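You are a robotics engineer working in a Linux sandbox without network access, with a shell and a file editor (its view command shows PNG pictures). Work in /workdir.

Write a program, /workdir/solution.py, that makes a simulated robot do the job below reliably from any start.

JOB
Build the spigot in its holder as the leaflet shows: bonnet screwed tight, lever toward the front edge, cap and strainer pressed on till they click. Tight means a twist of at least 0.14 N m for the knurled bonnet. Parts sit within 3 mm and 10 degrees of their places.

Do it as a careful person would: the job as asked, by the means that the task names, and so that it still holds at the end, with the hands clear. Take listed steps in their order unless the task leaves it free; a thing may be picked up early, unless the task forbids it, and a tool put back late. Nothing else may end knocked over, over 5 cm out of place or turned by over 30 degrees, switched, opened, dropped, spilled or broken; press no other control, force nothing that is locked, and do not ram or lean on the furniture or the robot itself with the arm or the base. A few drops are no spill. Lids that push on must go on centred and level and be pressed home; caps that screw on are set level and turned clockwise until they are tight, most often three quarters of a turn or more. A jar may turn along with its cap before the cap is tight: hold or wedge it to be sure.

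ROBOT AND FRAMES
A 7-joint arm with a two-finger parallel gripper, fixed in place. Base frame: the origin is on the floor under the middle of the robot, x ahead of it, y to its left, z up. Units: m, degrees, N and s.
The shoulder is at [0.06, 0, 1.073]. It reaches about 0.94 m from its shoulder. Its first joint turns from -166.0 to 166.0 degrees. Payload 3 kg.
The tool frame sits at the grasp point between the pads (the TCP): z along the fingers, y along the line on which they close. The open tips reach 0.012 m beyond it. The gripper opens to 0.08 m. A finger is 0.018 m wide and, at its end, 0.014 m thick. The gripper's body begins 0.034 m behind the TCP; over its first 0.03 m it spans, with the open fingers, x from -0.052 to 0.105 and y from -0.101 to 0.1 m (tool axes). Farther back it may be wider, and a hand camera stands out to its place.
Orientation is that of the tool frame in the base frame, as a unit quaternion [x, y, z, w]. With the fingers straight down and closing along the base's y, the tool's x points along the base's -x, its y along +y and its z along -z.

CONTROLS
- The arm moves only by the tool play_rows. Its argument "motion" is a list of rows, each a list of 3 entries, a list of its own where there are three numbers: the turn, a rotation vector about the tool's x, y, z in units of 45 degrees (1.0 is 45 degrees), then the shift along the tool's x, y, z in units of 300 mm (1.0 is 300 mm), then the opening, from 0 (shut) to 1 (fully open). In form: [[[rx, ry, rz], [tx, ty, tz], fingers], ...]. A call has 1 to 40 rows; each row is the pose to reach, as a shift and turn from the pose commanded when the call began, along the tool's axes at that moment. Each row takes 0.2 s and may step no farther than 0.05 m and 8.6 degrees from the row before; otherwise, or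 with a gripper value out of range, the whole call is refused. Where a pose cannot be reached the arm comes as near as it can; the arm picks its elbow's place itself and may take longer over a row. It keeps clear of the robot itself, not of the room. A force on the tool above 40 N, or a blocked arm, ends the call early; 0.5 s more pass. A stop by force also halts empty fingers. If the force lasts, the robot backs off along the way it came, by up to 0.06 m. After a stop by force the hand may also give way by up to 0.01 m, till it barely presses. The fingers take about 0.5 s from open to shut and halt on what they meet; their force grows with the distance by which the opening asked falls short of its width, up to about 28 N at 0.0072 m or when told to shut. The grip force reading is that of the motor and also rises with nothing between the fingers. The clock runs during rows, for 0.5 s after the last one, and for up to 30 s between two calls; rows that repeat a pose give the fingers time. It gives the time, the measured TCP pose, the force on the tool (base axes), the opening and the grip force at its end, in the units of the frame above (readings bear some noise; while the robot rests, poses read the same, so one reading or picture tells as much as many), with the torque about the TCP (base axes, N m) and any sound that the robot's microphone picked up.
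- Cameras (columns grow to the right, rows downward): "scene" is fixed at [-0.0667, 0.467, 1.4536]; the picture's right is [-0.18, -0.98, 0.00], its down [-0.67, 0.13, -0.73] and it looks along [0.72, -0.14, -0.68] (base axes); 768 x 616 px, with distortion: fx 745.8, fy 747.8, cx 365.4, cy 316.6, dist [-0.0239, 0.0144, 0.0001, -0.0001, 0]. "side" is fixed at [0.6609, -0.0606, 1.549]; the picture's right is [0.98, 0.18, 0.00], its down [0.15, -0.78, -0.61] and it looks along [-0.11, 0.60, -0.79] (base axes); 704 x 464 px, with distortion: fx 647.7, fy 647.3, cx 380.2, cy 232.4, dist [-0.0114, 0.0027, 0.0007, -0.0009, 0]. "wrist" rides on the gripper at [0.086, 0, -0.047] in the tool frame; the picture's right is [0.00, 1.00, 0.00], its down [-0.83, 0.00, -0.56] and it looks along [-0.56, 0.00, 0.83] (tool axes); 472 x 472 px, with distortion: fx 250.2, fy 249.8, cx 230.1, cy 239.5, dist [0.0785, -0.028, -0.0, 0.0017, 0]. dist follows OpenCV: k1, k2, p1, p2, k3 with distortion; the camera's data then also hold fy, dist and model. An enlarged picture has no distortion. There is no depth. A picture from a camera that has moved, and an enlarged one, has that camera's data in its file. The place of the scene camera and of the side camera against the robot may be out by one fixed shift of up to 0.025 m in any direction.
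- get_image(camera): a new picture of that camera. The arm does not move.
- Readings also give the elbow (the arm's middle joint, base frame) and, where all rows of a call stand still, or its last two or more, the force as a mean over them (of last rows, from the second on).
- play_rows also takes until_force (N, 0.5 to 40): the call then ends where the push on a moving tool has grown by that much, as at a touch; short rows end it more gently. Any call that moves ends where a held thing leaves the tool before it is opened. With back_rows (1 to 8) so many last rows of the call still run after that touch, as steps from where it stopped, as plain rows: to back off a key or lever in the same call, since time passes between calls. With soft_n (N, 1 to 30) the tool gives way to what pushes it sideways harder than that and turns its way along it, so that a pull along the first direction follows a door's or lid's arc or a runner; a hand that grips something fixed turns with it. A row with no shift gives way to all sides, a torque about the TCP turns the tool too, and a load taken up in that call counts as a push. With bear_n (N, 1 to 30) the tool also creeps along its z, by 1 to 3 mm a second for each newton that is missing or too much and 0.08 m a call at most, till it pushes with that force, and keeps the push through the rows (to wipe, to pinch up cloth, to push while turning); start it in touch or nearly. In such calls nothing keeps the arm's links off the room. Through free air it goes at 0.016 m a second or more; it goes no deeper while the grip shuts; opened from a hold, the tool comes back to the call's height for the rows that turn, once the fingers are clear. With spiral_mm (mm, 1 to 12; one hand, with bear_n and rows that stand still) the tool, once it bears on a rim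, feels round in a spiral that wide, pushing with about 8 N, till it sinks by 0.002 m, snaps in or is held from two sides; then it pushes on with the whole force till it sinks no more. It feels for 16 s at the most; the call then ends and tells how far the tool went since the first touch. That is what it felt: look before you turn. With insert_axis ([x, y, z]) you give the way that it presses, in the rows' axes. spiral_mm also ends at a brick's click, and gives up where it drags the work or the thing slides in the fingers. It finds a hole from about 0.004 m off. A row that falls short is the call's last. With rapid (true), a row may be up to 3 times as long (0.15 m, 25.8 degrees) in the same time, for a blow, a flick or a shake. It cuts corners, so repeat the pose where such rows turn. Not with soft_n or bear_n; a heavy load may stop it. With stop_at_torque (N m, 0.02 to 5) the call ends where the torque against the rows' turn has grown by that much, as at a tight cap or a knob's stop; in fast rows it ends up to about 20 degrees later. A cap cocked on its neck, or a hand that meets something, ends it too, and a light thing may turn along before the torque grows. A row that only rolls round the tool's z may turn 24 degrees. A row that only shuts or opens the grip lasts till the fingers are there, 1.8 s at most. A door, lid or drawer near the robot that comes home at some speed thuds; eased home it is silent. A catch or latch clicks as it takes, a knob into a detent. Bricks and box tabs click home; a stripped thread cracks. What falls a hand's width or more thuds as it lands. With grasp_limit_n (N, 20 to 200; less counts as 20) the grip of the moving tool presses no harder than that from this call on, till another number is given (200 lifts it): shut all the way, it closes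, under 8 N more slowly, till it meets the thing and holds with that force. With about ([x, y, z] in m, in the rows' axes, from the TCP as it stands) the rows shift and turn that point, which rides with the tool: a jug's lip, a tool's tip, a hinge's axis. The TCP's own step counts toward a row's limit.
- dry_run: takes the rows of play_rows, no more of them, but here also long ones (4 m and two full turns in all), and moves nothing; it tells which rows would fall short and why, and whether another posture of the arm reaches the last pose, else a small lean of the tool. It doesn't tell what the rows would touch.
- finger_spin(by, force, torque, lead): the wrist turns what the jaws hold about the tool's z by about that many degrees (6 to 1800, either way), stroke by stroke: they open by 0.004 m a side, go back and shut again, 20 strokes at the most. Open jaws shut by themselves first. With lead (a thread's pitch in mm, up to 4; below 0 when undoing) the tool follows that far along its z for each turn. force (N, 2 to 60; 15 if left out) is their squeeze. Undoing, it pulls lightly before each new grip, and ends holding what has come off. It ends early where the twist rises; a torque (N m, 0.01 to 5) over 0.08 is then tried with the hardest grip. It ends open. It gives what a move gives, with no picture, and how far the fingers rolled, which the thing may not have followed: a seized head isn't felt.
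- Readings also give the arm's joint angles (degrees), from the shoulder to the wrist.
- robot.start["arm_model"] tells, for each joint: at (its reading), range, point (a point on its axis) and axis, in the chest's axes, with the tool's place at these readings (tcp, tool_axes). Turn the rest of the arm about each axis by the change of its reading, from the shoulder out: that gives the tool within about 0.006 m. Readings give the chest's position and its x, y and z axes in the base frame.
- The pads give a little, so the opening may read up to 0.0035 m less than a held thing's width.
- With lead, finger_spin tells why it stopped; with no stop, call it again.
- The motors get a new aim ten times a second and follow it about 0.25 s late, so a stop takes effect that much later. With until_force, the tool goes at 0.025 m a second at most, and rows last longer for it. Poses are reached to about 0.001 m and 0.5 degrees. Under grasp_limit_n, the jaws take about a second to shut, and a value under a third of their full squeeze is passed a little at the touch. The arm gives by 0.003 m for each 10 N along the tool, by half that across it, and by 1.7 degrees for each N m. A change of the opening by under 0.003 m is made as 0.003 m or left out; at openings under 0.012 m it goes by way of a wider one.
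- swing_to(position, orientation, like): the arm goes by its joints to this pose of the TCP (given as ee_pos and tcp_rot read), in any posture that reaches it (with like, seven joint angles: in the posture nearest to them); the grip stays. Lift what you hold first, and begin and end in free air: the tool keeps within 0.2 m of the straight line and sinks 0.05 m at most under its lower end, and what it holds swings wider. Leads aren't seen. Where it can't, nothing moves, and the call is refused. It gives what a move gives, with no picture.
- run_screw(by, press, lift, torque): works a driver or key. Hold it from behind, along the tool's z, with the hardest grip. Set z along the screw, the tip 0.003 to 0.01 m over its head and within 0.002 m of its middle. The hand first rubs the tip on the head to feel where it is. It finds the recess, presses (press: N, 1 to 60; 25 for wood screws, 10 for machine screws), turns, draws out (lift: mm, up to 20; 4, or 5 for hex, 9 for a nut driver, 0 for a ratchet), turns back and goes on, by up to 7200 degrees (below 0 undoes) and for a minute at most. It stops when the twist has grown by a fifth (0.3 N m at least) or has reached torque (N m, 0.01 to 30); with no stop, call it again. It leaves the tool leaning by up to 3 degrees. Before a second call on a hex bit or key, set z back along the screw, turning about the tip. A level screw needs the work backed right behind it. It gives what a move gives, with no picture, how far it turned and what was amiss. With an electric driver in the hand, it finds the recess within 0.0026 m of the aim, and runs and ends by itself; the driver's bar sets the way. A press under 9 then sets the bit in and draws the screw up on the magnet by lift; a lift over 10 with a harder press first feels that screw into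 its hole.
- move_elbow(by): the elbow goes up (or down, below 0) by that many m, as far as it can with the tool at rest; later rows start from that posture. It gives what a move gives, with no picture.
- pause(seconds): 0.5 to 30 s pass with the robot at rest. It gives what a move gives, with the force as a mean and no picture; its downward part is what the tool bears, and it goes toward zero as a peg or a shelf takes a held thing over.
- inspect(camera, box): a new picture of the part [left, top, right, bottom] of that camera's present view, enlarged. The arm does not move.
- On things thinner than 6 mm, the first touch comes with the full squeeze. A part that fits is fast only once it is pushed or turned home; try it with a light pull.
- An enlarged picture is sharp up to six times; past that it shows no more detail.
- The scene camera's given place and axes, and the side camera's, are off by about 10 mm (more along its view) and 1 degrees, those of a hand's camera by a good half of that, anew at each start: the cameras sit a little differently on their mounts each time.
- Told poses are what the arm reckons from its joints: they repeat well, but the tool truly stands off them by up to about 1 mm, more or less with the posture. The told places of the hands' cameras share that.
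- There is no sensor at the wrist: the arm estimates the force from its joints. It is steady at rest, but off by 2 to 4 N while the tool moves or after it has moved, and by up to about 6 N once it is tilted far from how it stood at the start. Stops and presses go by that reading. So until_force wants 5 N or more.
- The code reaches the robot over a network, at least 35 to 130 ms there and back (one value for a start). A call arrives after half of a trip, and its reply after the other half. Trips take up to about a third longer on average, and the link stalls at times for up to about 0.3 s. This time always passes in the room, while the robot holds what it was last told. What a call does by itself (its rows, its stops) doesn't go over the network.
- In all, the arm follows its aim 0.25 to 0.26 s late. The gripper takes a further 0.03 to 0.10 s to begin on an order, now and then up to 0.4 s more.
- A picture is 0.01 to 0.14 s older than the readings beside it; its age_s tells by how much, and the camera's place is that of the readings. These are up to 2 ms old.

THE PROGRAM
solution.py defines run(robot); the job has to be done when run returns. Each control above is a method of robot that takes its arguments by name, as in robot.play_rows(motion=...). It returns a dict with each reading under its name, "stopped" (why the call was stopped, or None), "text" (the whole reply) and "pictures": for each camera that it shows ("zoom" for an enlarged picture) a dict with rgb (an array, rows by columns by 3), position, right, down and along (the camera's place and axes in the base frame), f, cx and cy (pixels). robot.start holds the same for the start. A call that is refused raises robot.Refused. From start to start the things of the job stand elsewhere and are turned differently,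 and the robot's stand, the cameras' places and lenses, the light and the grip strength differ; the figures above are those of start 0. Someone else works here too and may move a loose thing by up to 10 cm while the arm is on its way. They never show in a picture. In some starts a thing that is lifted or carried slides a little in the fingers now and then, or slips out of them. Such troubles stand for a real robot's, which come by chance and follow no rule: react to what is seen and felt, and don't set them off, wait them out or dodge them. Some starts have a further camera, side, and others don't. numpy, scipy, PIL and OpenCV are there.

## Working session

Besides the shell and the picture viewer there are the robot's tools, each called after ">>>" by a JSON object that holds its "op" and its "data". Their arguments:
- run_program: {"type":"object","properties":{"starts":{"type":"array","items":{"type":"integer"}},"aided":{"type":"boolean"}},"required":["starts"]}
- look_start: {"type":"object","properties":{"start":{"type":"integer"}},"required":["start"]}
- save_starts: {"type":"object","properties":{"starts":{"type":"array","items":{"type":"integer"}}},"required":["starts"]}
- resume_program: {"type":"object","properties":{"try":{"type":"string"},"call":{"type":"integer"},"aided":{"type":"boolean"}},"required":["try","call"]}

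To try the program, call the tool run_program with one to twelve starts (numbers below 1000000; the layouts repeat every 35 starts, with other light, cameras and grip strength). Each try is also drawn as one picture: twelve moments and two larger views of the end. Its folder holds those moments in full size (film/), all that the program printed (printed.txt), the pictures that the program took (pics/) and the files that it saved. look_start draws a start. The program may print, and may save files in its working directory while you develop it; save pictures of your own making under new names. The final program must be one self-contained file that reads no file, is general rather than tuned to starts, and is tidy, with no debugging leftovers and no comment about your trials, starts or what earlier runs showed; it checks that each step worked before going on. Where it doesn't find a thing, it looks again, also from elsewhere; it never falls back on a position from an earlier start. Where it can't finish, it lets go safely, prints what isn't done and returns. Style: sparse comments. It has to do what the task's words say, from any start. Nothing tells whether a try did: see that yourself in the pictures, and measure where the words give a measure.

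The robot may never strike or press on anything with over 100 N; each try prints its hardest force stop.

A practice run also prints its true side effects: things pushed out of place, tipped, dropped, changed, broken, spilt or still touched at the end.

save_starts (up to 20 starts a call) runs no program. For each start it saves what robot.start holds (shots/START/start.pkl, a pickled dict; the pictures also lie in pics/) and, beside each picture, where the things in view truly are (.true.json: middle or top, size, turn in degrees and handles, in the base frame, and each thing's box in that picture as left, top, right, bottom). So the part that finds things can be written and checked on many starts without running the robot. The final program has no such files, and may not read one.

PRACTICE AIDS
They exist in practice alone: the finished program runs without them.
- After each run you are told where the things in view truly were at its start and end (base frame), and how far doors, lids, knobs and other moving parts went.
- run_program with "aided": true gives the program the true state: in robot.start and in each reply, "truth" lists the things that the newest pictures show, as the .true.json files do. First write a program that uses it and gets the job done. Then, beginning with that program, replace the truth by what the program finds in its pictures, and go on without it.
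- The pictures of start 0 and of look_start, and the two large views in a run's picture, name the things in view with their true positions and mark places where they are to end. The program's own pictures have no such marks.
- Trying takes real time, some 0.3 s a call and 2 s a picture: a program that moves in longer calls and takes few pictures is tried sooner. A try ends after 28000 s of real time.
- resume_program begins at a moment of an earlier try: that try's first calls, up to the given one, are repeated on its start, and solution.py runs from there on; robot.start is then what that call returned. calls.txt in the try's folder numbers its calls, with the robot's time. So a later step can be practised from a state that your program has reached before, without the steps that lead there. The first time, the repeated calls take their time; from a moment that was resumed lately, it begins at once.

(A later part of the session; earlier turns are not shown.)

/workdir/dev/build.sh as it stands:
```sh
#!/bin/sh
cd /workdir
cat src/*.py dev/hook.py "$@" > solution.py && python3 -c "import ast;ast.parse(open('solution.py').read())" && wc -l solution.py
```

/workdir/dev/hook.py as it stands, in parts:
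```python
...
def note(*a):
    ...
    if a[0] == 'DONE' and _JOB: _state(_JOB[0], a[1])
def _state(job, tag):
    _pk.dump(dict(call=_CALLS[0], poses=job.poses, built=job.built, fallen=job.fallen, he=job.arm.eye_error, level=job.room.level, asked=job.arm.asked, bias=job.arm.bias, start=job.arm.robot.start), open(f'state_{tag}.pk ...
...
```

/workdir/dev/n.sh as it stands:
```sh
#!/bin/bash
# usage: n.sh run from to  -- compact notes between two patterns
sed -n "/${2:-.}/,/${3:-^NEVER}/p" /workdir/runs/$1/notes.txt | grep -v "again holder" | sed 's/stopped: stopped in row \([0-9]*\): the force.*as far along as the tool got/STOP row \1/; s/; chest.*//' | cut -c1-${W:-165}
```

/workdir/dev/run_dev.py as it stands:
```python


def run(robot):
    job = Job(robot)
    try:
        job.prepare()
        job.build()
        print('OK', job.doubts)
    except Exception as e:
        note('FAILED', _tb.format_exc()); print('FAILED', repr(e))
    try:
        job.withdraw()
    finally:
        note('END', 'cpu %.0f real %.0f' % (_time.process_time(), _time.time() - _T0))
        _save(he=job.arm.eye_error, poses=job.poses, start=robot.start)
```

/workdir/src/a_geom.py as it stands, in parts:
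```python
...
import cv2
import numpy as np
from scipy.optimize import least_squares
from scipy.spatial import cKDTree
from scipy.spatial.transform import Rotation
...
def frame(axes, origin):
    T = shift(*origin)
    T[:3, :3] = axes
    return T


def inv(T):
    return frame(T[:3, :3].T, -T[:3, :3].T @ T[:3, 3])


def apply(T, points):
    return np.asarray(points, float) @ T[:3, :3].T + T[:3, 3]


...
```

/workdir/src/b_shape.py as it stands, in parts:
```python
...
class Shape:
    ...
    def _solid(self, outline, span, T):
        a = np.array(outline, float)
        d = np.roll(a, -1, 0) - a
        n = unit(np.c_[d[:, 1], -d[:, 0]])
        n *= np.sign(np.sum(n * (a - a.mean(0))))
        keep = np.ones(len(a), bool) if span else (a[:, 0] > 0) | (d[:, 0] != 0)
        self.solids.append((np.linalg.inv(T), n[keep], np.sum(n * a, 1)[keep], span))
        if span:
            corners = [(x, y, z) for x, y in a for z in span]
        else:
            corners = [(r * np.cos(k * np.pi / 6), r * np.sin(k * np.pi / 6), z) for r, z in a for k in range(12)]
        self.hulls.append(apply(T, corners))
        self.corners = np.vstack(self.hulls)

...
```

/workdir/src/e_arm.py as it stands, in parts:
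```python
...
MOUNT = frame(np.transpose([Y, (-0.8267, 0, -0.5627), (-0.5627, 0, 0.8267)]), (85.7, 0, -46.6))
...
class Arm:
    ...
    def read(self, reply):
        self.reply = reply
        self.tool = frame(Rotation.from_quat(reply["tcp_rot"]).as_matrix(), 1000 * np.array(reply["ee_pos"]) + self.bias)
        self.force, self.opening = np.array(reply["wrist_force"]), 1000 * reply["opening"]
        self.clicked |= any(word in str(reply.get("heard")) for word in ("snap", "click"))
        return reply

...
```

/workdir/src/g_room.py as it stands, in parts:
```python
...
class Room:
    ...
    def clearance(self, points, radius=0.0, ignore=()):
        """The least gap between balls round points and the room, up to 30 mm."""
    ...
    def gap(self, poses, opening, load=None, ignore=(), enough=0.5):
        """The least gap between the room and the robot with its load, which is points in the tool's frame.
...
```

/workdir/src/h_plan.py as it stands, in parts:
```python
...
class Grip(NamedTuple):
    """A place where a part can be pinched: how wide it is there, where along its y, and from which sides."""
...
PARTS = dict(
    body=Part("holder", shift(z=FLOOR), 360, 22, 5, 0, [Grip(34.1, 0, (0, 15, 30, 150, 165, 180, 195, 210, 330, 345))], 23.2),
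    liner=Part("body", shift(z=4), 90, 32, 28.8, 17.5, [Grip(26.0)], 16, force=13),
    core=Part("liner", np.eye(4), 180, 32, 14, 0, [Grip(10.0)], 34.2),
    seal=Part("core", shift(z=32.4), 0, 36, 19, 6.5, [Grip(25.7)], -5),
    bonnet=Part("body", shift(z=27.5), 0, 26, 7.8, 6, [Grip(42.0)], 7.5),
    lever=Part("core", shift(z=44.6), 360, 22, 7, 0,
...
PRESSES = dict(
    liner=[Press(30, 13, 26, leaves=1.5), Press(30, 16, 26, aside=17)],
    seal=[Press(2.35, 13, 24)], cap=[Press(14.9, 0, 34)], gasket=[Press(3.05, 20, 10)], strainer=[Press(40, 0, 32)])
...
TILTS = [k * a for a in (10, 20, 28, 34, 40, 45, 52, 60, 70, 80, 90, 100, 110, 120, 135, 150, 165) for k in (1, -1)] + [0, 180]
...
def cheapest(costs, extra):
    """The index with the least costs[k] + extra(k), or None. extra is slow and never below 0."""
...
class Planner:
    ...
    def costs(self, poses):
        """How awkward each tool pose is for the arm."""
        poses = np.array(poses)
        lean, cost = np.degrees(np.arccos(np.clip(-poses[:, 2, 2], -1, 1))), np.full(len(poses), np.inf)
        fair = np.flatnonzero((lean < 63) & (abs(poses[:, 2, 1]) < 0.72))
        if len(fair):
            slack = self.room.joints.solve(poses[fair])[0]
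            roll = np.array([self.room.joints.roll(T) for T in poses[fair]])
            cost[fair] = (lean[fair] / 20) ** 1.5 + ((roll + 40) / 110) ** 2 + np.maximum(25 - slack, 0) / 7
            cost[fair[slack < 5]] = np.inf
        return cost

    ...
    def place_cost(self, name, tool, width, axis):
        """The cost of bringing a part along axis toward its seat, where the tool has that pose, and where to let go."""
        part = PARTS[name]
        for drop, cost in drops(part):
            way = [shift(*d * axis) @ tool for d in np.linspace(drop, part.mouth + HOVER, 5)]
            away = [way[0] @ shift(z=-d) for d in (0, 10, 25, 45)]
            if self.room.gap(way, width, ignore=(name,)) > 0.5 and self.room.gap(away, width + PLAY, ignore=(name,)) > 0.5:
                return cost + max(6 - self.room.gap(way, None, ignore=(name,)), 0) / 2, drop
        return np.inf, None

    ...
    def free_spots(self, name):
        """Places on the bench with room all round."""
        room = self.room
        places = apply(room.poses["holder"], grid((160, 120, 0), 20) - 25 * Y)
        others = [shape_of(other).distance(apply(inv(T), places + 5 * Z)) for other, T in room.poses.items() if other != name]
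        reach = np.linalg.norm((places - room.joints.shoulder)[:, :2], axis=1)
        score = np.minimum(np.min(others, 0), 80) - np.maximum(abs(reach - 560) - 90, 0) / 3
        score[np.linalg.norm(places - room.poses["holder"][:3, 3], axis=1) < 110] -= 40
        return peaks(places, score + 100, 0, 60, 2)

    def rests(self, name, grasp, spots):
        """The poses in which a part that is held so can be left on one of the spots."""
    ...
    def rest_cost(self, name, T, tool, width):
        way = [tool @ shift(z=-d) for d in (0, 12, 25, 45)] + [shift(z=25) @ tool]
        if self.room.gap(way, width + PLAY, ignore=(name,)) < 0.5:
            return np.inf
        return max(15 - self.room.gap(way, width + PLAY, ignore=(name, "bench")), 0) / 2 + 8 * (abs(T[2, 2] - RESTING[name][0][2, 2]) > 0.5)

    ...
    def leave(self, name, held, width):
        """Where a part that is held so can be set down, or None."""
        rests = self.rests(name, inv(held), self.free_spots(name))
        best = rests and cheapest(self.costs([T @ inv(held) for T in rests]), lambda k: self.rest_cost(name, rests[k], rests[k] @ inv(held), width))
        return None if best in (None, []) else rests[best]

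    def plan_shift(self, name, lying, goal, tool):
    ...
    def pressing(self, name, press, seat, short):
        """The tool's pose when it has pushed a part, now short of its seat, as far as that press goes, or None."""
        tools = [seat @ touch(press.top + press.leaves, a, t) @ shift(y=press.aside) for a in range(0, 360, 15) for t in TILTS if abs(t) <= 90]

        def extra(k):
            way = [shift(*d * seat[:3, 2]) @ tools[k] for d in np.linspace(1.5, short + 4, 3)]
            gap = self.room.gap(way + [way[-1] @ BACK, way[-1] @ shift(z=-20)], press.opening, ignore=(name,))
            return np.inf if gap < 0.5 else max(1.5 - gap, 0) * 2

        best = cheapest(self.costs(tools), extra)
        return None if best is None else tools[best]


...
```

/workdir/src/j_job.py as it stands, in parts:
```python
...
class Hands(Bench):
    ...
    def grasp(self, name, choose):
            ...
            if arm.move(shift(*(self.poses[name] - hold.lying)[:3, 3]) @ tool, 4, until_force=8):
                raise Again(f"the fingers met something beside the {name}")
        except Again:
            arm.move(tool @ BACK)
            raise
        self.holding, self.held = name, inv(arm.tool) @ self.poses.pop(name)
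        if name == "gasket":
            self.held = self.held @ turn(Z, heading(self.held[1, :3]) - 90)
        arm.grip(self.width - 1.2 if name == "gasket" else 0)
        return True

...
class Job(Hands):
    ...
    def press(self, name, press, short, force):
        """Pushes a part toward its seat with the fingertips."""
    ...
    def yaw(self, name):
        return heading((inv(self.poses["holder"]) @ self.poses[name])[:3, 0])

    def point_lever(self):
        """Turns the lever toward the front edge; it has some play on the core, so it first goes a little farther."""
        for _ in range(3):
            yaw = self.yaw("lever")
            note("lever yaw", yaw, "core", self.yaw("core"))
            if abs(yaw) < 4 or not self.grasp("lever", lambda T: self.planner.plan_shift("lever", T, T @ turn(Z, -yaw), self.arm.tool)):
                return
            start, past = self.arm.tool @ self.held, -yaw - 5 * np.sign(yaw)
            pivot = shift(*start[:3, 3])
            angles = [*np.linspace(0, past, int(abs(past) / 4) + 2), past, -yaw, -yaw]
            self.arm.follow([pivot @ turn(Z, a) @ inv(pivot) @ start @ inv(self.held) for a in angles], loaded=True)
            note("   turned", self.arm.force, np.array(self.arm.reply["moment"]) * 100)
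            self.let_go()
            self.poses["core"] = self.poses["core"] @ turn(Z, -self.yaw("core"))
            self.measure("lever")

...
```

```bash
cd /workdir; python3 - <<'E'
import re
p='src/a_geom.py'; s=open(p).read()
s=s.replace('''def inv(T):
    return frame(T[:3, :3].T, -T[:3, :3].T @ T[:3, 3])


''','')
s=s.replace("import numpy as np\n","import numpy as np\nfrom numpy.linalg import inv, norm\n")
open(p,'w').write(s)
import glob
for p in glob.glob('src/*.py'):
    s=open(p).read(); s=s.replace("np.linalg.inv(","inv(").replace("np.linalg.norm(","norm("); open(p,'w').write(s)
p='src/h_plan.py'; s=open(p).read()
s=s.replace('0, 26, 7.8, 6, [Grip(42.0)]','0, 43, 7.8, 6, [Grip(42.0)]')
s=s.replace("aside=17)","aside=18)")
s=s.replace('''        best = rests and cheapest(self.costs([T @ inv(held) for T in rests]), lambda k: self.rest_cost(name, rests[k], rests[k] @ inv(held), width))
        return None if best in (None, []) else rests[best]
''','''        tools = [T @ inv(held) for T in rests]
        best = cheapest(self.costs(tools), lambda k: self.rest_cost(name, rests[k], tools[k], width))
        return None if best is None else rests[best]
''')
s=s.replace("        poses = np.array(poses)\n        lean, cost","        poses = np.reshape(poses, (-1, 4, 4))\n        lean, cost")
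s=s.replace('''press.opening, ignore=(name,))
            return np.inf if gap < 0.5''','''press.opening, ignore=ignore)
            return np.inf if gap < 0.5''')
s=s.replace('''for t in TILTS if abs(t) <= 90]

''','''for t in TILTS if abs(t) <= 90]
        ignore = (name, PARTS[name].base) if press.aside else (name,)

''')
s=s.replace('''                return cost + max(6 - self.room.gap(way, None, ignore=(name,)), 0) / 2, drop
''','''                sightline = apply(way[0], np.linspace(1, 0.6, 6)[:, None] * MOUNT[:3, 3])
                tight = max(8 - self.room.gap(way, None, ignore=(name,)), 0) + max(14 - self.room.clearance(sightline, ignore=(name,)), 0)
                return cost + tight / 3, drop
''')
open(p,'w').write(s)
p='src/j_job.py'; s=open(p).read()
s=s.replace("self.width - 1.2 if","self.width - 0.6 if")
s=s.replace('''            note("lever yaw", yaw, "core", self.yaw("core"))
''','''            note("lever yaw", yaw, "core", self.yaw("core"), truths(self.arm, "bonnet", "core", "lever", "seal"))
''')
open(p,'w').write(s)
p='dev/hook.py'; s=open(p).read()
s=s.replace("def _state(","def truths(arm, *names):\n    return [(t['name'].split()[1], t['centre'], t['yaw'], t['tilt']) for t in arm.reply.get('truth') or [] if t['name'].split()[1] in names]\ndef _state(")
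open(p,'w').write(s)
E
grep -n "norm\b" src/*.py | grep -v "norm(" ; dev/build.sh dev/run_dev.py
```

```text
src/a_geom.py:8:from numpy.linalg import inv, norm
1832 solution.py
```

>>> {"op": "run_program", "data": {"starts": [0,1,2,4]}}

```text
start 0: the program ran to its end; ended at 591 s after 382 calls; force stops 0; side effects: none; picture: runs/035_start0/film.png
truly, at the start (base frame, m): spigot body middle [0.444, 0.559, 0.758], turned 1.0 degrees; valve liner middle [0.666, 0.426, 0.755], turned 46.0 degrees; valve core middle [0.471, 0.409, 0.773], turned 50.0 degrees; stem seal middle [0.716, 0.389, 0.755], turned -30.0 degrees; spigot lever middle [0.52, 0.323, 0.746], turned -6.0 degrees; shank gasket middle [0.688, 0.341, 0.762], turned -120.0 degrees; knurled bonnet middle [0.524, 0.61, 0.75], turned -38.0 degrees; stem cap middle [0.528, 0.395, 0.748], turned -14.0 degrees; mesh strainer middle [0.663, 0.289, 0.757], turned 136.0 degrees
truly, at the end (base frame, m): 
FAILED Unfinished('the gasket is not where it was')

start 1: the program ran to its end; ended at 545 s after 393 calls; force stops 1, the hardest at 40 N; side effects: none; picture: runs/035_start1/film.png
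truly, at the start (base frame, m): spigot body middle [0.653, 0.496, 0.758], turned -120.0 degrees; valve liner middle [0.29, 0.452, 0.755], turned 67.0 degrees; valve core middle [0.29, 0.674, 0.773], turned 54.0 degrees; stem seal middle [0.566, 0.662, 0.755], turned -12.0 degrees; spigot lever middle [0.382, 0.438, 0.746], turned -75.0 degrees; shank gasket middle [0.555, 0.608, 0.762], turned -102.0 degrees; knurled bonnet middle [0.326, 0.524, 0.75], turned -165.0 degrees; stem cap middle [0.506, 0.473, 0.748], turned 111.0 degrees; mesh strainer middle [0.548, 0.551, 0.757], turned 155.0 degrees
truly, at the end (base frame, m): spigot body middle [0.433, 0.555, 0.792], turned 1.0 degrees; valve liner middle [0.433, 0.556, 0.793], turned 1.0 degrees; valve core middle [0.433, 0.555, 0.811], turned -1.0 degrees; stem seal middle [0.434, 0.555, 0.811], turned -132.0 degrees; spigot lever middle [0.433, 0.534, 0.828], turned -1.0 degrees; shank gasket middle [0.482, 0.556, 0.792], turned 175.0 degrees; knurled bonnet middle [0.433, 0.555, 0.812], turned -128.0 degrees; stem cap middle [0.433, 0.555, 0.843], turned 100.0 degrees; mesh strainer middle [0.548, 0.552, 0.757], turned 157.0 degrees; parts rest middle [0.555, 0.608, 0.748], turned -12.0 degrees; spigot leaflet middle [0.434, 0.869, 0.873], turned 8.0 degrees; mint infuser middle [0.895, 0.555, 0.763], turned 0.0 degrees; gift bottle middle [0.123, 0.55, 0.812], turned 0.0 degrees; ginger infuser middle [0.895, 0.645, 0.763], turned 0.0 degrees; berry infuser middle [0.895, 0.465, 0.763], turned 0.0 degrees; gift bottle middle [0.123, 0.635, 0.812], turned 25.0 degrees
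FAILED Unfinished("the strainer can't be reached")

start 2: the program ran to its end; ended at 598 s after 397 calls; force stops 0; side effects: none; picture: runs/035_start2/film.png
truly, at the start (base frame, m): spigot body middle [0.212, 0.398, 0.758], turned 177.0 degrees; valve liner middle [0.323, 0.348, 0.755], turned -68.0 degrees; valve core middle [0.438, 0.357, 0.773], turned 102.0 degrees; stem seal middle [0.564, 0.528, 0.755], turned -37.0 degrees; spigot lever middle [0.439, 0.286, 0.746], turned 69.0 degrees; shank gasket middle [0.531, 0.484, 0.762], turned -127.0 degrees; knurled bonnet middle [0.37, 0.575, 0.75], turned -139.0 degrees; stem cap middle [0.522, 0.362, 0.748], turned -2.0 degrees; mesh strainer middle [0.5, 0.436, 0.757], turned 129.0 degrees; parts rest middle [0.53, 0.483, 0.748], turned -37.0 degrees; gift bottle middle [0.073, 0.45, 0.812], turned 0.0 degrees; gift bottle middle [0.073, 0.365, 0.812], turned -25.0 degrees; gift bottle middle [0.073, 0.535, 0.812], turned 25.0 degrees; spigot leaflet middle [0.334, 0.773, 0.873], turned -6.0 degrees
truly, at the end (base frame, m): spigot body middle [0.383, 0.454, 0.792], turned 0.0 degrees; valve liner middle [0.383, 0.455, 0.793], turned 0.0 degrees; valve core middle [0.383, 0.455, 0.811], turned 3.0 degrees; stem seal middle [0.383, 0.455, 0.811], turned -114.0 degrees; spigot lever middle [0.385, 0.434, 0.828], turned 3.0 degrees; shank gasket middle [0.432, 0.454, 0.792], turned -176.0 degrees; knurled bonnet middle [0.383, 0.454, 0.812], turned 175.0 degrees; stem cap middle [0.383, 0.455, 0.843], turned 21.0 degrees; mesh strainer middle [0.5, 0.436, 0.757], turned 129.0 degrees; gift bottle middle [0.073, 0.365, 0.812], turned -25.0 degrees; parts rest middle [0.53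, 0.483, 0.748], turned -37.0 degrees; gift bottle middle [0.073, 0.45, 0.812], turned 0.0 degrees; gift bottle middle [0.073, 0.535, 0.812], turned 25.0 degrees
FAILED Unfinished("the gasket can't be reached")

start 4: the program ran to its end; ended at 322 s after 248 calls; force stops 1, the hardest at 40 N; side effects: none; picture: runs/035_start4/film.png
truly, at the start (base frame, m): spigot body middle [0.597, 0.11, 0.758], turned 135.0 degrees; valve liner middle [0.656, 0.196, 0.755], turned -154.0 degrees; valve core middle [0.698, 0.318, 0.773], turned -46.0 degrees; stem seal middle [0.94, 0.046, 0.755], turned -54.0 degrees; spigot lever middle [0.75, -0.047, 0.746], turned 36.0 degrees; shank gasket middle [0.896, 0.013, 0.762], turned -144.0 degrees; knurled bonnet middle [0.701, 0.233, 0.75], turned -36.0 degrees; stem cap middle [0.746, -0.137, 0.748], turned -35.0 degrees; mesh strainer middle [0.853, -0.024, 0.757], turned 113.0 degrees
truly, at the end (base frame, m): spigot body middle [0.769, 0.086, 0.792], turned -44.0 degrees; valve liner middle [0.769, 0.086, 0.794], turned -133.0 degrees; valve core middle [0.698, 0.318, 0.773], turned -46.0 degrees; stem seal middle [0.654, -0.003, 0.742], turned 65.0 degrees; spigot lever middle [0.75, -0.047, 0.746], turned 36.0 degrees; shank gasket middle [0.895, 0.013, 0.762], turned -144.0 degrees; knurled bonnet middle [0.701, 0.233, 0.75], turned -36.0 degrees; stem cap middle [0.746, -0.137, 0.748], turned -35.0 degrees; mesh strainer middle [0.636, 0.128, 0.751], turned -48.0 degrees; parts rest middle [0.895, 0.012, 0.748], turned -54.0 degrees; gift bottle middle [0.547, 0.302, 0.812], turned -45.0 degrees; gift bottle middle [0.486, 0.242, 0.812], turned -70.0 degrees; gift bottle middle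 [0.607, 0.362, 0.812], turned -20.0 degrees; spigot leaflet middle [0.957, 0.367, 0.873], turned -53.0 degrees
FAILED Unfinished('the liner did not go home')
```

```bash
cd /workdir; cat > dev/sum.sh <<'E'
#!/bin/bash
for d in /workdir/runs/$1_start*; do echo "== $(basename $d)"; grep -E "AGAIN|FAILED|hemmed|END|heard|body off|lever yaw|set down|no route|passed its limit|blocked" $d/notes.txt | cut -c1-${W:-110}; done
E
chmod +x dev/sum.sh; dev/sum.sh 035
```

```text
== 035_start0
c31 hemmed in strainer
c33 AGAIN the body is not where it was
c260 lever yaw -1.02 core -0.18 []
c296    heard snap in play_rows
c336 AGAIN the gasket is not on its base
c345 AGAIN the gasket is not where it was
c351 AGAIN the gasket is not where it was
c357 AGAIN the gasket is not where it was
c363 AGAIN the gasket is not where it was
c369 AGAIN the gasket is not where it was
c375 AGAIN the gasket is not where it was
c381 AGAIN the gasket is not where it was
c381 FAILED Traceback (most recent call last):
c382 END cpu 142 real 638
== 035_start1
c40 hemmed in strainer
c152    stopped: stopped in row 2: the force on the tool passed its limit at 40 N (the readings are from after
c298 lever yaw -9.44 core -9.51 []
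c312 lever yaw 0.13 core 0.48 []
c346    heard snap in play_rows
c392 FAILED Traceback (most recent call last):
c393 END cpu 97 real 582
== 035_start2
c38 hemmed in strainer
c262 lever yaw 89.18 core 87.61 []
c277 lever yaw 0.35 core 0.49 []
c313    heard snap in play_rows
c371 AGAIN the gasket is not on its base
c385 AGAIN the gasket is not where it was
c396 FAILED Traceback (most recent call last):
c397 END cpu 125 real 643
== 035_start4
c32 hemmed in seal
c42 seal set down at [-20.0 -145.0 2.3 | z 0.003 -0.001 1.000 yaw 110.0]
c49 hemmed in strainer
c59 strainer set down at [-120.0 -45.0 11.5 | z -0.255 -0.967 -0.000 yaw 164.5]
c60 AGAIN the strainer has left the fingers
c73 strainer set down at [-120.0 -45.0 11.5 | z -0.267 -0.964 0.000 yaw 164.5]
c165    stopped: stopped in row 2: the force on the tool passed its limit at 40 N (the readings are from after
c247 FAILED Traceback (most recent call last):
c248 END cpu 58 real 325
```

```bash
cd /workdir; dev/n.sh 035_start0 "hemmed" "DONE prepare"; dev/n.sh 035_start0 "DONE cap" "AGAIN the gasket is not where" | grep -v "again\|spot"; echo; dev/n.sh 035_start1 "DONE cap" "FAILED" | grep -v "again\|spot\|lies"; echo;  dev/n.sh 035_start2 "gasket inserted" "AGAIN" | grep -v "again\|spot\|lies"
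```

```text
c31 hemmed in strainer
c31 DONE prepare
c301 DONE cap
c301 gasket plan lean 20 roll -126 G [-7.8 0.0 2.8 | z 0.940 -0.000 -0.342 yaw -0.0] 31.80
c303 gasket lies [688.1 339.9 761.8 | z 0.866 -0.500 -0.011 yaw 149.4] 0.86 change [-1.12 -0.87 1.48 | -0.5 0.4 0.0] #139
c303 gasket plan lean 21 roll -126 G [-3.1 0.0 1.1 | z 0.940 -0.000 -0.342 yaw -0.0] 31.80
c306 gasket lies [688.3 339.9 761.8 | z 0.866 -0.499 0.007 yaw -29.1] 0.81 change [0.00 0.10 0.12 | -0.0 -1.0 -0.0] #140
c310 in hand [-0.4 -0.2 3.8 | z 0.940 0.008 -0.341 yaw -179.6] 0.75 change [-0.2, -0.2, 0.3] [0.0, -0.8, 0.4] open 31.20 1.10 #141
c310 gasket deliver lean 21 roll -104 drop 19.0
c312 in hand [-0.5 -0.2 3.8 | z 0.939 0.019 -0.343 yaw -179.2] 0.71 change [-0.0, 0.0, 0.0] [0.1, 0.1, 0.6] open 31.20 1.00 #142
c316 in hand [-0.4 -0.2 3.8 | z 0.941 0.025 -0.339 yaw -178.9] 0.68 change [0.0, 0.0, 0.0] [0.0, -0.3, 0.3] open 31.20 0.60 #145
c319 in hand [0.3 -0.3 4.1 | z 0.911 0.018 -0.412 yaw -179.2] 0.55 change [0.7, -0.1, 0.3] [-0.1, 4.5, -0.4] open 31.60 1.60 #146
c319 gasket inserted [-0.71 -0.45 19.52 | 0.5 4.3 0.0] [1.3, -5.1, 0.6] False
c324 gasket on base [0.0 -0.1 5.9 | z 0.003 0.004 1.000 yaw -175.0] 0.15 #149
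c328 gasket on base [-0.0 0.0 1.8 | z 0.046 -0.010 0.999 yaw -175.0] 0.43 #152
c332 gasket on base [-0.3 0.2 12.9 | z -0.009 0.006 1.000 yaw -175.0] 0.09 #155
c336 gasket on base [-0.0 0.1 9.1 | z -0.001 0.002 1.000 yaw -175.0] 0.05 #158
c336 AGAIN the gasket is not on its base
c340 rest [687.6 340.6 739.6 | z 0.000 0.000 1.000 yaw -29.9] 0.77
c341 gasket on rest [-1.4 2.6 21.0 | z 0.998 0.001 0.064 yaw 0.0] 0.53
c343 gasket plan lean 16 roll -125 G [-7.8 0.0 2.8 | z 0.940 -0.000 -0.342 yaw -0.0] 31.80
c345 gasket lies [695.5 335.3 760.5 | z 0.856 -0.514 0.048 yaw -30.3] 0.11 change [0.81 -3.23 10.77 | 1.2 0.9 -0.0] #163
c345 AGAIN the gasket is not where it was

c351 DONE cap
c351 gasket plan lean 20 roll 67 G [-7.8 0.0 2.8 | z 0.940 -0.000 -0.342 yaw -0.0] 31.80
c353 gasket plan lean 20 roll 67 G [-6.4 0.0 2.3 | z 0.940 -0.000 -0.342 yaw -0.0] 31.80
c360 in hand [-1.3 0.2 7.2 | z 0.937 -0.005 -0.349 yaw 179.5] 0.78 change [-0.7, 0.2, 0.5] [-0.2, 0.1, -0.9] open 31.30 0.80 #161
c360 gasket deliver lean 20 roll -132 drop 19.0
c363 in hand [-1.2 0.1 7.2 | z 0.938 0.005 -0.347 yaw 179.9] 0.68 change [0.1, -0.1, -0.1] [0.1, -0.1, 0.6] open 31.30 1.20 #162
c367 in hand [-1.2 0.1 7.1 | z 0.937 0.011 -0.348 yaw -179.9] 0.71 change [0.1, -0.0, -0.0] [0.1, 0.1, 0.4] open 31.30 1.60 #165
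c370 in hand [2.3 0.1 6.1 | z 0.943 0.006 -0.332 yaw 179.9] 0.47 change [3.5, 0.0, -1.0] [-0.0, -1.0, -0.3] open 31.90 3.70 #166
c370 gasket inserted [-0.20 -0.62 21.78 | 0.4 -1.0 0.1] [3.5, -0.7, 0.0] False
c375 gasket on base [-0.4 0.4 23.7 | z -0.077 0.009 0.997 yaw -179.9] 0.82 #169
c375 gasket press lean 20 roll 48
c381    push -27.9 lag 0.4 [-0.6, -0.3, 0.2] [25.8, 1.1, 0.2] False
c382    push -25.8 lag 0.2 [1.4, -1.2, 1.7] [23.1, 0.9, -0.1] False
c383    push -23.1 lag 0.4 [0.1, 0.2, 1.3] [20.8, 0.3, -0.3] False
c384    push -20.8 lag 1.0 [2.0, 0.0, -0.9] [18.9, 0.6, -0.1] False
c385    push -18.9 lag 3.1 [5.4, 0.2, -1.9] [18.5, 0.2, -0.1] False
c386    push -18.5 lag 4.8 [8.5, 0.4, -4.0] [17.7, 0.4, -0.3] False
c387    push -17.7 lag 6.4 [11.7, -0.2, -3.3] [16.8, 0.7, -0.5] False
c392 gasket on base [-0.0 0.0 0.1 | z -0.005 -0.003 1.000 yaw -179.9] 0.49 #174
c392 DONE gasket
c392 FAILED Traceback (most recent call last):

c336 gasket inserted [0.17 0.63 20.51 | -0.4 0.9 -0.0] [3.2, -1.2, -0.3] False
c341 gasket on base [-0.9 -0.5 21.0 | z -0.047 -0.002 0.999 yaw 180.0] 0.82 #159
c341 gasket press lean 20 roll 48
c347    push -25.2 lag -0.0 [-0.4, 0.9, 0.0] [22.6, -0.6, 0.2] False
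c348    push -22.6 lag 0.1 [-0.6, 0.2, -0.2] [20.2, -1.0, 0.2] False
c349    push -20.2 lag 0.3 [-0.6, 0.4, -0.6] [18.0, -0.4, -0.0] False
c350    push -18.0 lag 0.7 [0.6, -0.5, -0.1] [15.9, -0.2, -0.0] False
c351    push -15.9 lag 2.2 [3.5, 0.1, -1.2] [14.8, -0.7, -0.2] False
c352    push -14.8 lag 4.4 [9.2, 1.3, -3.0] [14.6, -0.3, -0.1] False
c353    push -14.6 lag 6.1 [12.5, 0.1, -2.6] [13.8, 0.2, -0.5] False
c358 gasket on base [-0.0 -0.0 17.6 | z 0.006 -0.007 1.000 yaw 180.0] 0.12 #164
c363 gasket on base [-0.0 -0.0 17.7 | z 0.014 -0.002 1.000 yaw 180.0] 0.17 #167
c367 gasket on base [0.0 0.1 11.9 | z 0.002 0.006 1.000 yaw 180.0] 0.24 #170
c371 gasket on base [0.1 0.2 18.2 | z 0.019 -0.018 1.000 yaw -180.0] 0.35 #173
c371 AGAIN the gasket is not on its base
```

```bash
cd /workdir; dev/n.sh 035_start4 "hemmed in strainer" "DONE prepare" | grep -v spot;  dev/n.sh 035_start4 "liner inserted" FAILED | grep -v "again" | awk '!/push/ || NR%3==0' | head -60; dev/n.sh 035_start1 "liner inserted" "DONE liner" | grep -v "again" | tail -32
```

```text
c49 hemmed in strainer
c49 strainer plan lean 5 roll -126 G [-5.2 0.0 12.1 | z 0.985 -0.000 0.174 yaw 180.0] 23.00
c52 strainer lies [841.9 -7.6 757.9 | z 0.591 -0.805 -0.063 yaw 126.4] 0.68 change [-0.26 -0.82 6.23 | 0.0 -1.3 -0.0] #28
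c52 strainer plan lean 6 roll -126 G [-6.7 0.0 11.8 | z 0.985 -0.000 0.174 yaw 180.0] 23.00
c55 strainer lies [841.6 -7.5 758.0 | z 0.593 -0.804 -0.054 yaw 126.5] 0.69 change [-0.04 -0.16 -0.26 | -0.1 -0.5 -0.0] #29
c59 in hand [-12.6 0.0 4.9 | z 0.988 -0.003 0.157 yaw -179.4] 0.57 change [0.3, 0.1, -0.0] [-0.0, 0.4, 0.1] open 22.10 23.90 #30
c59 strainer set down at [-120.0 -45.0 11.5 | z -0.255 -0.967 -0.000 yaw 164.5]
c60    stopped: stopped in row 4: the held thing left the tool; the commanded pose is now the measured one [-0.5, 0.5, 1.1]
c60 AGAIN the strainer has left the fingers
c63 rest [895.6 12.7 739.6 | z 0.000 0.000 1.000 yaw -53.7] 0.78
c64 strainer on rest [-29.0 -56.4 18.1 | z 0.999 0.014 -0.048 yaw 180.0] 0.76
c64 strainer plan lean 7 roll -126 G [-5.2 0.0 12.1 | z 0.985 -0.000 0.174 yaw 180.0] 23.00
c66 strainer lies [833.2 3.2 757.9 | z 0.598 -0.799 -0.066 yaw 126.4] 0.63 change [-0.19 0.45 -0.24 | 0.3 1.0 0.0] #34
c66 strainer plan lean 6 roll -126 G [-5.2 0.0 12.1 | z 0.985 -0.000 0.174 yaw 180.0] 23.00
c69 strainer lies [832.9 3.1 757.7 | z 0.598 -0.799 -0.060 yaw 126.8] 0.66 change [0.20 -0.26 -0.10 | 0.0 -0.3 -0.0] #35
c73 in hand [-12.4 -0.1 2.8 | z 0.987 0.010 0.158 yaw -179.0] 0.59 change [0.4, -0.4, -0.4] [-0.0, 0.8, 0.4] open 22.10 24.00 #36
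c73 strainer set down at [-120.0 -45.0 11.5 | z -0.267 -0.964 0.000 yaw 164.5]
c75 in hand [-12.0 -0.1 2.8 | z 0.988 0.009 0.153 yaw -179.0] 0.63 change [0.4, -0.0, -0.1] [0.0, 0.3, -0.0] open 22.10 23.70 #37
c78 DONE prepare
c120 liner inserted [0.85 -1.02 25.04 | 0.1 0.1 0.3] [-4.0, -1.8, 12.2] False
c126 liner on base [0.6 0.7 24.6 | z -0.001 -0.000 1.000 yaw 89.9] 0.75 #57
c126 liner press lean 0 roll -38
c133    push -23.2 lag 3.4 [-1.9, 0.2, 6.8] [0.4, -0.4, 23.1] False
c136    push -22.5 lag 8.7 [-1.5, 1.2, 15.0] [0.1, 0.0, 20.9] False
c139    push -15.7 lag 8.3 [0.9, 2.7, 17.4] [0.2, -0.2, 13.0] False
c142    push -8.3 lag 9.1 [-0.6, 2.2, 16.0] [0.2, -0.1, 6.3] False
c145    push -1.2 lag 10.4 [-1.8, -0.2, 17.7] [0.3, -0.1, 0.1] False
c148    push -0.1 lag 17.8 [-4.7, 0.3, 30.6] [0.3, -0.1, -0.0] False
c153 liner on base [0.4 0.7 1.5 | z -0.004 0.005 1.000 yaw 89.9] 0.76 #62
c153 liner press lean 0 roll -37
c158    push -5.0 lag -0.0 [-0.3, 1.1, -1.5] [0.3, 0.0, 2.5] False
c161    push -1.5 lag 6.5 [-1.7, -0.8, 8.6] [0.6, -0.3, 1.5] False
c164    push -0.5 lag 12.8 [-1.8, 0.2, 19.5] [0.2, 0.1, 0.3] False
c165    stopped: stopped in row 2: the force on the tool passed its limit at 40 N (the readings are from after the stop); the commanded pose is now the measured one 
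c170 liner on base [-0.2 0.2 0.4 | z 0.003 -0.011 1.000 yaw 89.9] 0.38 #67
c174 liner on base [-0.2 0.1 1.0 | z 0.003 0.011 1.000 yaw 89.9] 0.46 #70
c174 liner press lean 0 roll -37
c180    push -1.3 lag 0.5 [-0.6, 1.0, 2.0] [0.3, 0.1, 0.0] False
c183    push 0.3 lag 7.7 [-2.1, -0.4, 14.0] [0.5, 0.1, -0.3] False
c186    push 0.5 lag 15.0 [-4.4, 0.5, 25.9] [0.6, 0.0, -0.5] False
c189    push 0.5 lag 22.4 [-5.3, -1.5, 39.3] [0.6, 0.1, -0.6] False
c194 liner on base [-0.7 0.4 0.2 | z 0.006 -0.014 1.000 yaw 89.9] 0.44 #75
c198 liner on base [-0.1 0.1 9.1 | z 0.001 0.002 1.000 yaw 90.2] 0.48 #78
c198 liner press lean 0 roll -37
c205    push -7.4 lag -0.1 [-1.0, -1.3, 0.2] [0.3, 0.0, 4.9] False
c208    push -0.2 lag 2.5 [-1.1, 0.6, 3.5] [0.4, 0.2, -0.0] False
c211    push 0.1 lag 9.7 [-3.8, 0.8, 15.3] [0.5, 0.0, -0.3] False
c214    push 0.4 lag 17.0 [-5.2, -0.3, 27.2] [0.6, 0.1, -0.5] False
c219 liner on base [-0.4 0.3 0.3 | z -0.001 -0.014 1.000 yaw 90.2] 0.38 #83
c223 liner on base [-0.1 0.2 9.0 | z 0.002 -0.001 1.000 yaw 90.6] 0.46 #86
c223 liner press lean 0 roll -39
c230    push -7.8 lag -0.2 [-1.3, 1.2, 0.4] [0.1, -0.4, 5.2] False
c233    push -0.1 lag 1.9 [-1.4, -1.0, 3.0] [0.3, -0.4, -0.2] False
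c236    push 0.4 lag 9.2 [-2.6, -1.6, 14.1] [0.3, -0.1, -0.4] False
c243 liner on base [-0.3 0.2 0.2 | z -0.001 -0.012 1.000 yaw 90.6] 0.37 #91
c247 liner on base [-0.1 0.0 8.9 | z 0.004 0.003 1.000 yaw 90.8] 0.48 #94
c247 FAILED Traceback (most recent call last):
c106    push -0.1 lag 11.0 [1.6, -2.1, 19.0] [-0.2, -0.2, 0.1] False
c107    push -0.1 lag 13.4 [0.6, -3.5, 22.7] [-0.1, -0.2, -0.0] False
c108    push 0.0 lag 15.8 [0.3, -3.0, 27.6] [-0.1, -0.2, -0.1] False
c113 liner on base [0.58 0.53 1.13 | -0.0 -0.1 -0.1] 0.74 #56
c113 liner press lean 0 roll -47
c118    push -5.1 lag 0.2 [0.1, -0.2, -0.3] [0.1, 0.0, 2.8] False
c119    push -2.8 lag 1.5 [0.2, -1.7, 3.0] [0.3, 0.0, 1.6] False
c120    push -1.6 lag 4.0 [-0.6, -1.7, 7.6] [0.3, 0.0, 1.6] False
c121    push -1.6 lag 6.4 [-0.5, -3.7, 13.0] [0.3, 0.1, 1.5] False
c122    push -1.5 lag 7.9 [0.4, -0.6, 13.8] [0.1, 0.4, 0.5] False
c123    push -0.5 lag 9.9 [0.7, 0.8, 16.3] [0.1, 0.4, -0.0] False
c124    push 0.0 lag 12.0 [0.4, -1.1, 20.4] [-0.0, 0.2, -0.4] False
c125    push 0.4 lag 14.4 [-0.3, -1.0, 25.4] [0.1, 0.2, -0.5] False
c130 liner on base [-0.56 0.18 0.14 | 0.4 0.3 -0.1] 0.45 #61
c134 liner on base [-0.04 0.27 9.07 | 0.4 -0.1 0.4] 0.47 #64
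c134 liner press lean 0 roll -33
c139    push -13.0 lag -0.3 [-0.4, 0.0, 0.1] [-0.3, 0.0, 10.2] False
c140    push -10.2 lag -0.3 [-3.0, 1.0, 1.6] [-0.3, 0.0, 7.7] False
c141    push -7.7 lag -0.1 [-1.7, 0.2, 1.5] [-0.1, -0.1, 5.4] False
c142    push -5.4 lag 0.2 [-1.3, 0.2, 1.2] [-0.2, -0.2, 3.2] False
c143    push -3.2 lag 0.2 [-0.2, 0.0, 0.8] [-0.2, 0.1, 0.7] False
c144    push -0.7 lag 2.2 [-1.6, -1.9, 5.3] [0.0, 0.2, 0.2] False
c145    push -0.2 lag 4.6 [-2.2, -1.0, 9.2] [0.0, 0.2, 0.1] False
c146    push -0.1 lag 7.0 [-3.2, -2.7, 13.2] [0.1, 0.3, -0.0] False
c147    push 0.0 lag 9.4 [-1.5, -1.6, 15.9] [0.0, 0.4, -0.1] False
c148    push 0.1 lag 11.8 [-2.1, -1.5, 21.1] [0.0, 0.4, -0.2] False
c149    push 0.2 lag 14.3 [-2.9, -2.8, 24.7] [0.1, 0.4, -0.2] False
c150    push 0.2 lag 16.7 [-3.5, -2.7, 29.6] [0.1, 0.4, -0.3] False
c151    push 0.3 lag 19.2 [-4.4, -4.1, 33.3] [0.2, 0.5, -0.3] False
c152    stopped: stopped in row 2: the force on the tool passed its limit at 40 N (the readings are from after the stop); the commanded pose is now the measured one 
c157 liner on base [-0.61 0.15 0.17 | -0.1 0.4 0.4] 0.48 #69
c157 DONE liner
```

```bash
cd /workdir && ls && wc -l src/*.py dev/*.py && cat dev/build.sh dev/run_dev.py dev/hook.py
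```

```text
dev
pics
runs
shots
solution.py
src
start0
v
    68 src/a_geom.py
   114 src/b_shape.py
   201 src/c_parts.py
   186 src/d_vision.py
   175 src/e_arm.py
   125 src/f_find.py
    61 src/g_room.py
   252 src/h_plan.py
   206 src/i_bench.py
   366 src/j_job.py
    30 dev/ba0.py
    38 dev/devlib.py
    69 dev/dims.py
    13 dev/fit0.py
    18 dev/fit1.py
    46 dev/fitdims.py
    63 dev/hook.py
    22 dev/lib.py
    17 dev/mont.py
    23 dev/r1.py
    58 dev/run_collect.py
    15 dev/run_dev.py
   129 dev/run_phys.py
     7 dev/show.py
    16 dev/sv.py
    21 dev/t1.py
    39 dev/t10.py
    39 dev/t11.py
     9 dev/t12.py
    17 dev/t13.py
    19 dev/t14.py
    23 dev/t15.py
    14 dev/t16.py
    13 dev/t17.py
    25 dev/t18.py
    47 dev/t2.py
    18 dev/t3.py
    24 dev/t4.py
    13 dev/t5.py
    11 dev/t6.py
    41 dev/t7.py
    12 dev/t8.py
    10 dev/t9.py
     8 dev/tab.py
    10 dev/tags.py
    17 dev/truth.py
  2748 total
#!/bin/sh
cd /workdir
cat src/*.py dev/hook.py "$@" > solution.py && python3 -c "import ast;ast.parse(open('solution.py').read())" && wc -l solution.py


def run(robot):
    job = Job(robot)
    try:
        job.prepare()
        job.build()
        print('OK', job.doubts)
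    except Exception as e:
        note('FAILED', _tb.format_exc()); print('FAILED', repr(e))
    try:
        job.withdraw()
    finally:
        note('END', 'cpu %.0f real %.0f' % (_time.process_time(), _time.time() - _T0))
        _save(he=job.arm.eye_error, poses=job.poses, start=robot.start)


# ---- development hooks
import pickle as _pk, time as _time, os as _os, traceback as _tb
_LOG, _OV, _CALLS, _JOB = [], [], [0], []
_T0 = _time.time()
_NOTES = open('notes.txt', 'w')
def _fmt(a):
    if isinstance(a, np.ndarray) and a.shape == (4, 4):
        r = rotvec(a)
        if np.linalg.norm(r) < 12: return "[%.2f %.2f %.2f | %.1f %.1f %.1f]" % (*a[:3, 3], *r)
        return "[%.1f %.1f %.1f | z %.3f %.3f %.3f yaw %.1f]" % (*a[:3, 3], *a[:3, 2], heading(a[:3, 0]))
    if isinstance(a, np.ndarray): return str(a.round(1).tolist())
    if isinstance(a, float): return "%.2f" % a
    return str(a)
def note(*a):
    a = list(a)
    if len(a) > 1 and isinstance(a[-2], View):
        items, view = a.pop(), a.pop(); pts = []
        if a[0].strip() == 'sight': return
        for shape, T in items:
            p, t = visible(shape, T, view)
            if len(p): pts.append((view.project(apply(T, p)), np.isfinite(gaps(view, T, p, t, max(0.2 * view.scale(apply(T, shape.middle)), 1.2))[1])))
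        _LOG[view.index]['marks'] = pts; a.append('#%d' % view.index)
    print("c%d" % _CALLS[0], *[_fmt(x) for x in a], file=_NOTES, flush=True)
    if a[0] == 'DONE' and _JOB: _state(_JOB[0], a[1])
def truths(arm, *names):
    return [(t['name'].split()[1], t['centre'], t['yaw'], t['tilt']) for t in arm.reply.get('truth') or [] if t['name'].split()[1] in names]
def _state(job, tag):
    _pk.dump(dict(call=_CALLS[0], poses=job.poses, built=job.built, fallen=job.fallen, he=job.arm.eye_error, level=job.room.level, asked=job.arm.asked, bias=job.arm.bias, start=job.arm.robot.start), open(f'state_{tag}.pkl', 'wb'))
_picture = Arm.picture
def _logged(self, camera, box):
    v = _picture(self, camera, box); v.index = len(_LOG)
    _LOG.append(dict(png=cv2.imencode('.png', v.rgb)[1], f=v.f, centre=v.centre, pose=v.pose, tool=getattr(v, 'tool', None), opening=self.opening,
                     truth=self.reply.get('truth'), joints=self.reply['joint angles'], t=self.reply['time_s'], call=_CALLS[0],
                     poses=dict(_JOB[0].poses) if _JOB else None, held=(_JOB[0].holding, _JOB[0].held) if _JOB else None))
    return v
Arm.picture = _logged
_init = Bench.__init__
def _remember(self, robot):
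    _JOB.append(self); _init(self, Counted(robot))
Bench.__init__ = _remember
def _save(**more):
    _pk.dump(dict(views=_LOG, **more), open('log.pkl', 'wb'))
class Counted:
    def __init__(self, robot): self._robot, self.start, self.Refused = robot, robot.start, robot.Refused
    def __getattr__(self, name):
        f = getattr(self._robot, name)
        def call(**kw):
            r = f(**kw); _CALLS[0] += 1
            if r.get('heard'): note('   heard', r['heard'], 'in', name)
            return r
        return call
class Resumed:
    def __init__(self, robot, old):
        self._robot = robot
        self.start = {**old, **robot.start, 'pictures': old['pictures'], 'arm_model': old['arm_model']}
    def __getattr__(self, name): return getattr(self._robot, name)
def restored(robot, path):
    d = _pk.load(open(path, 'rb')); job = Job(Resumed(robot, d['start'])); _CALLS[0] = d['call']
    job.poses.update(d['poses']); job.built, job.fallen, job.arm.eye_error, job.room.level, job.arm.asked = d['built'], d['fallen'], d['he'], d['level'], d['asked']
    job.leaflet_score = 0.9
    return job
```

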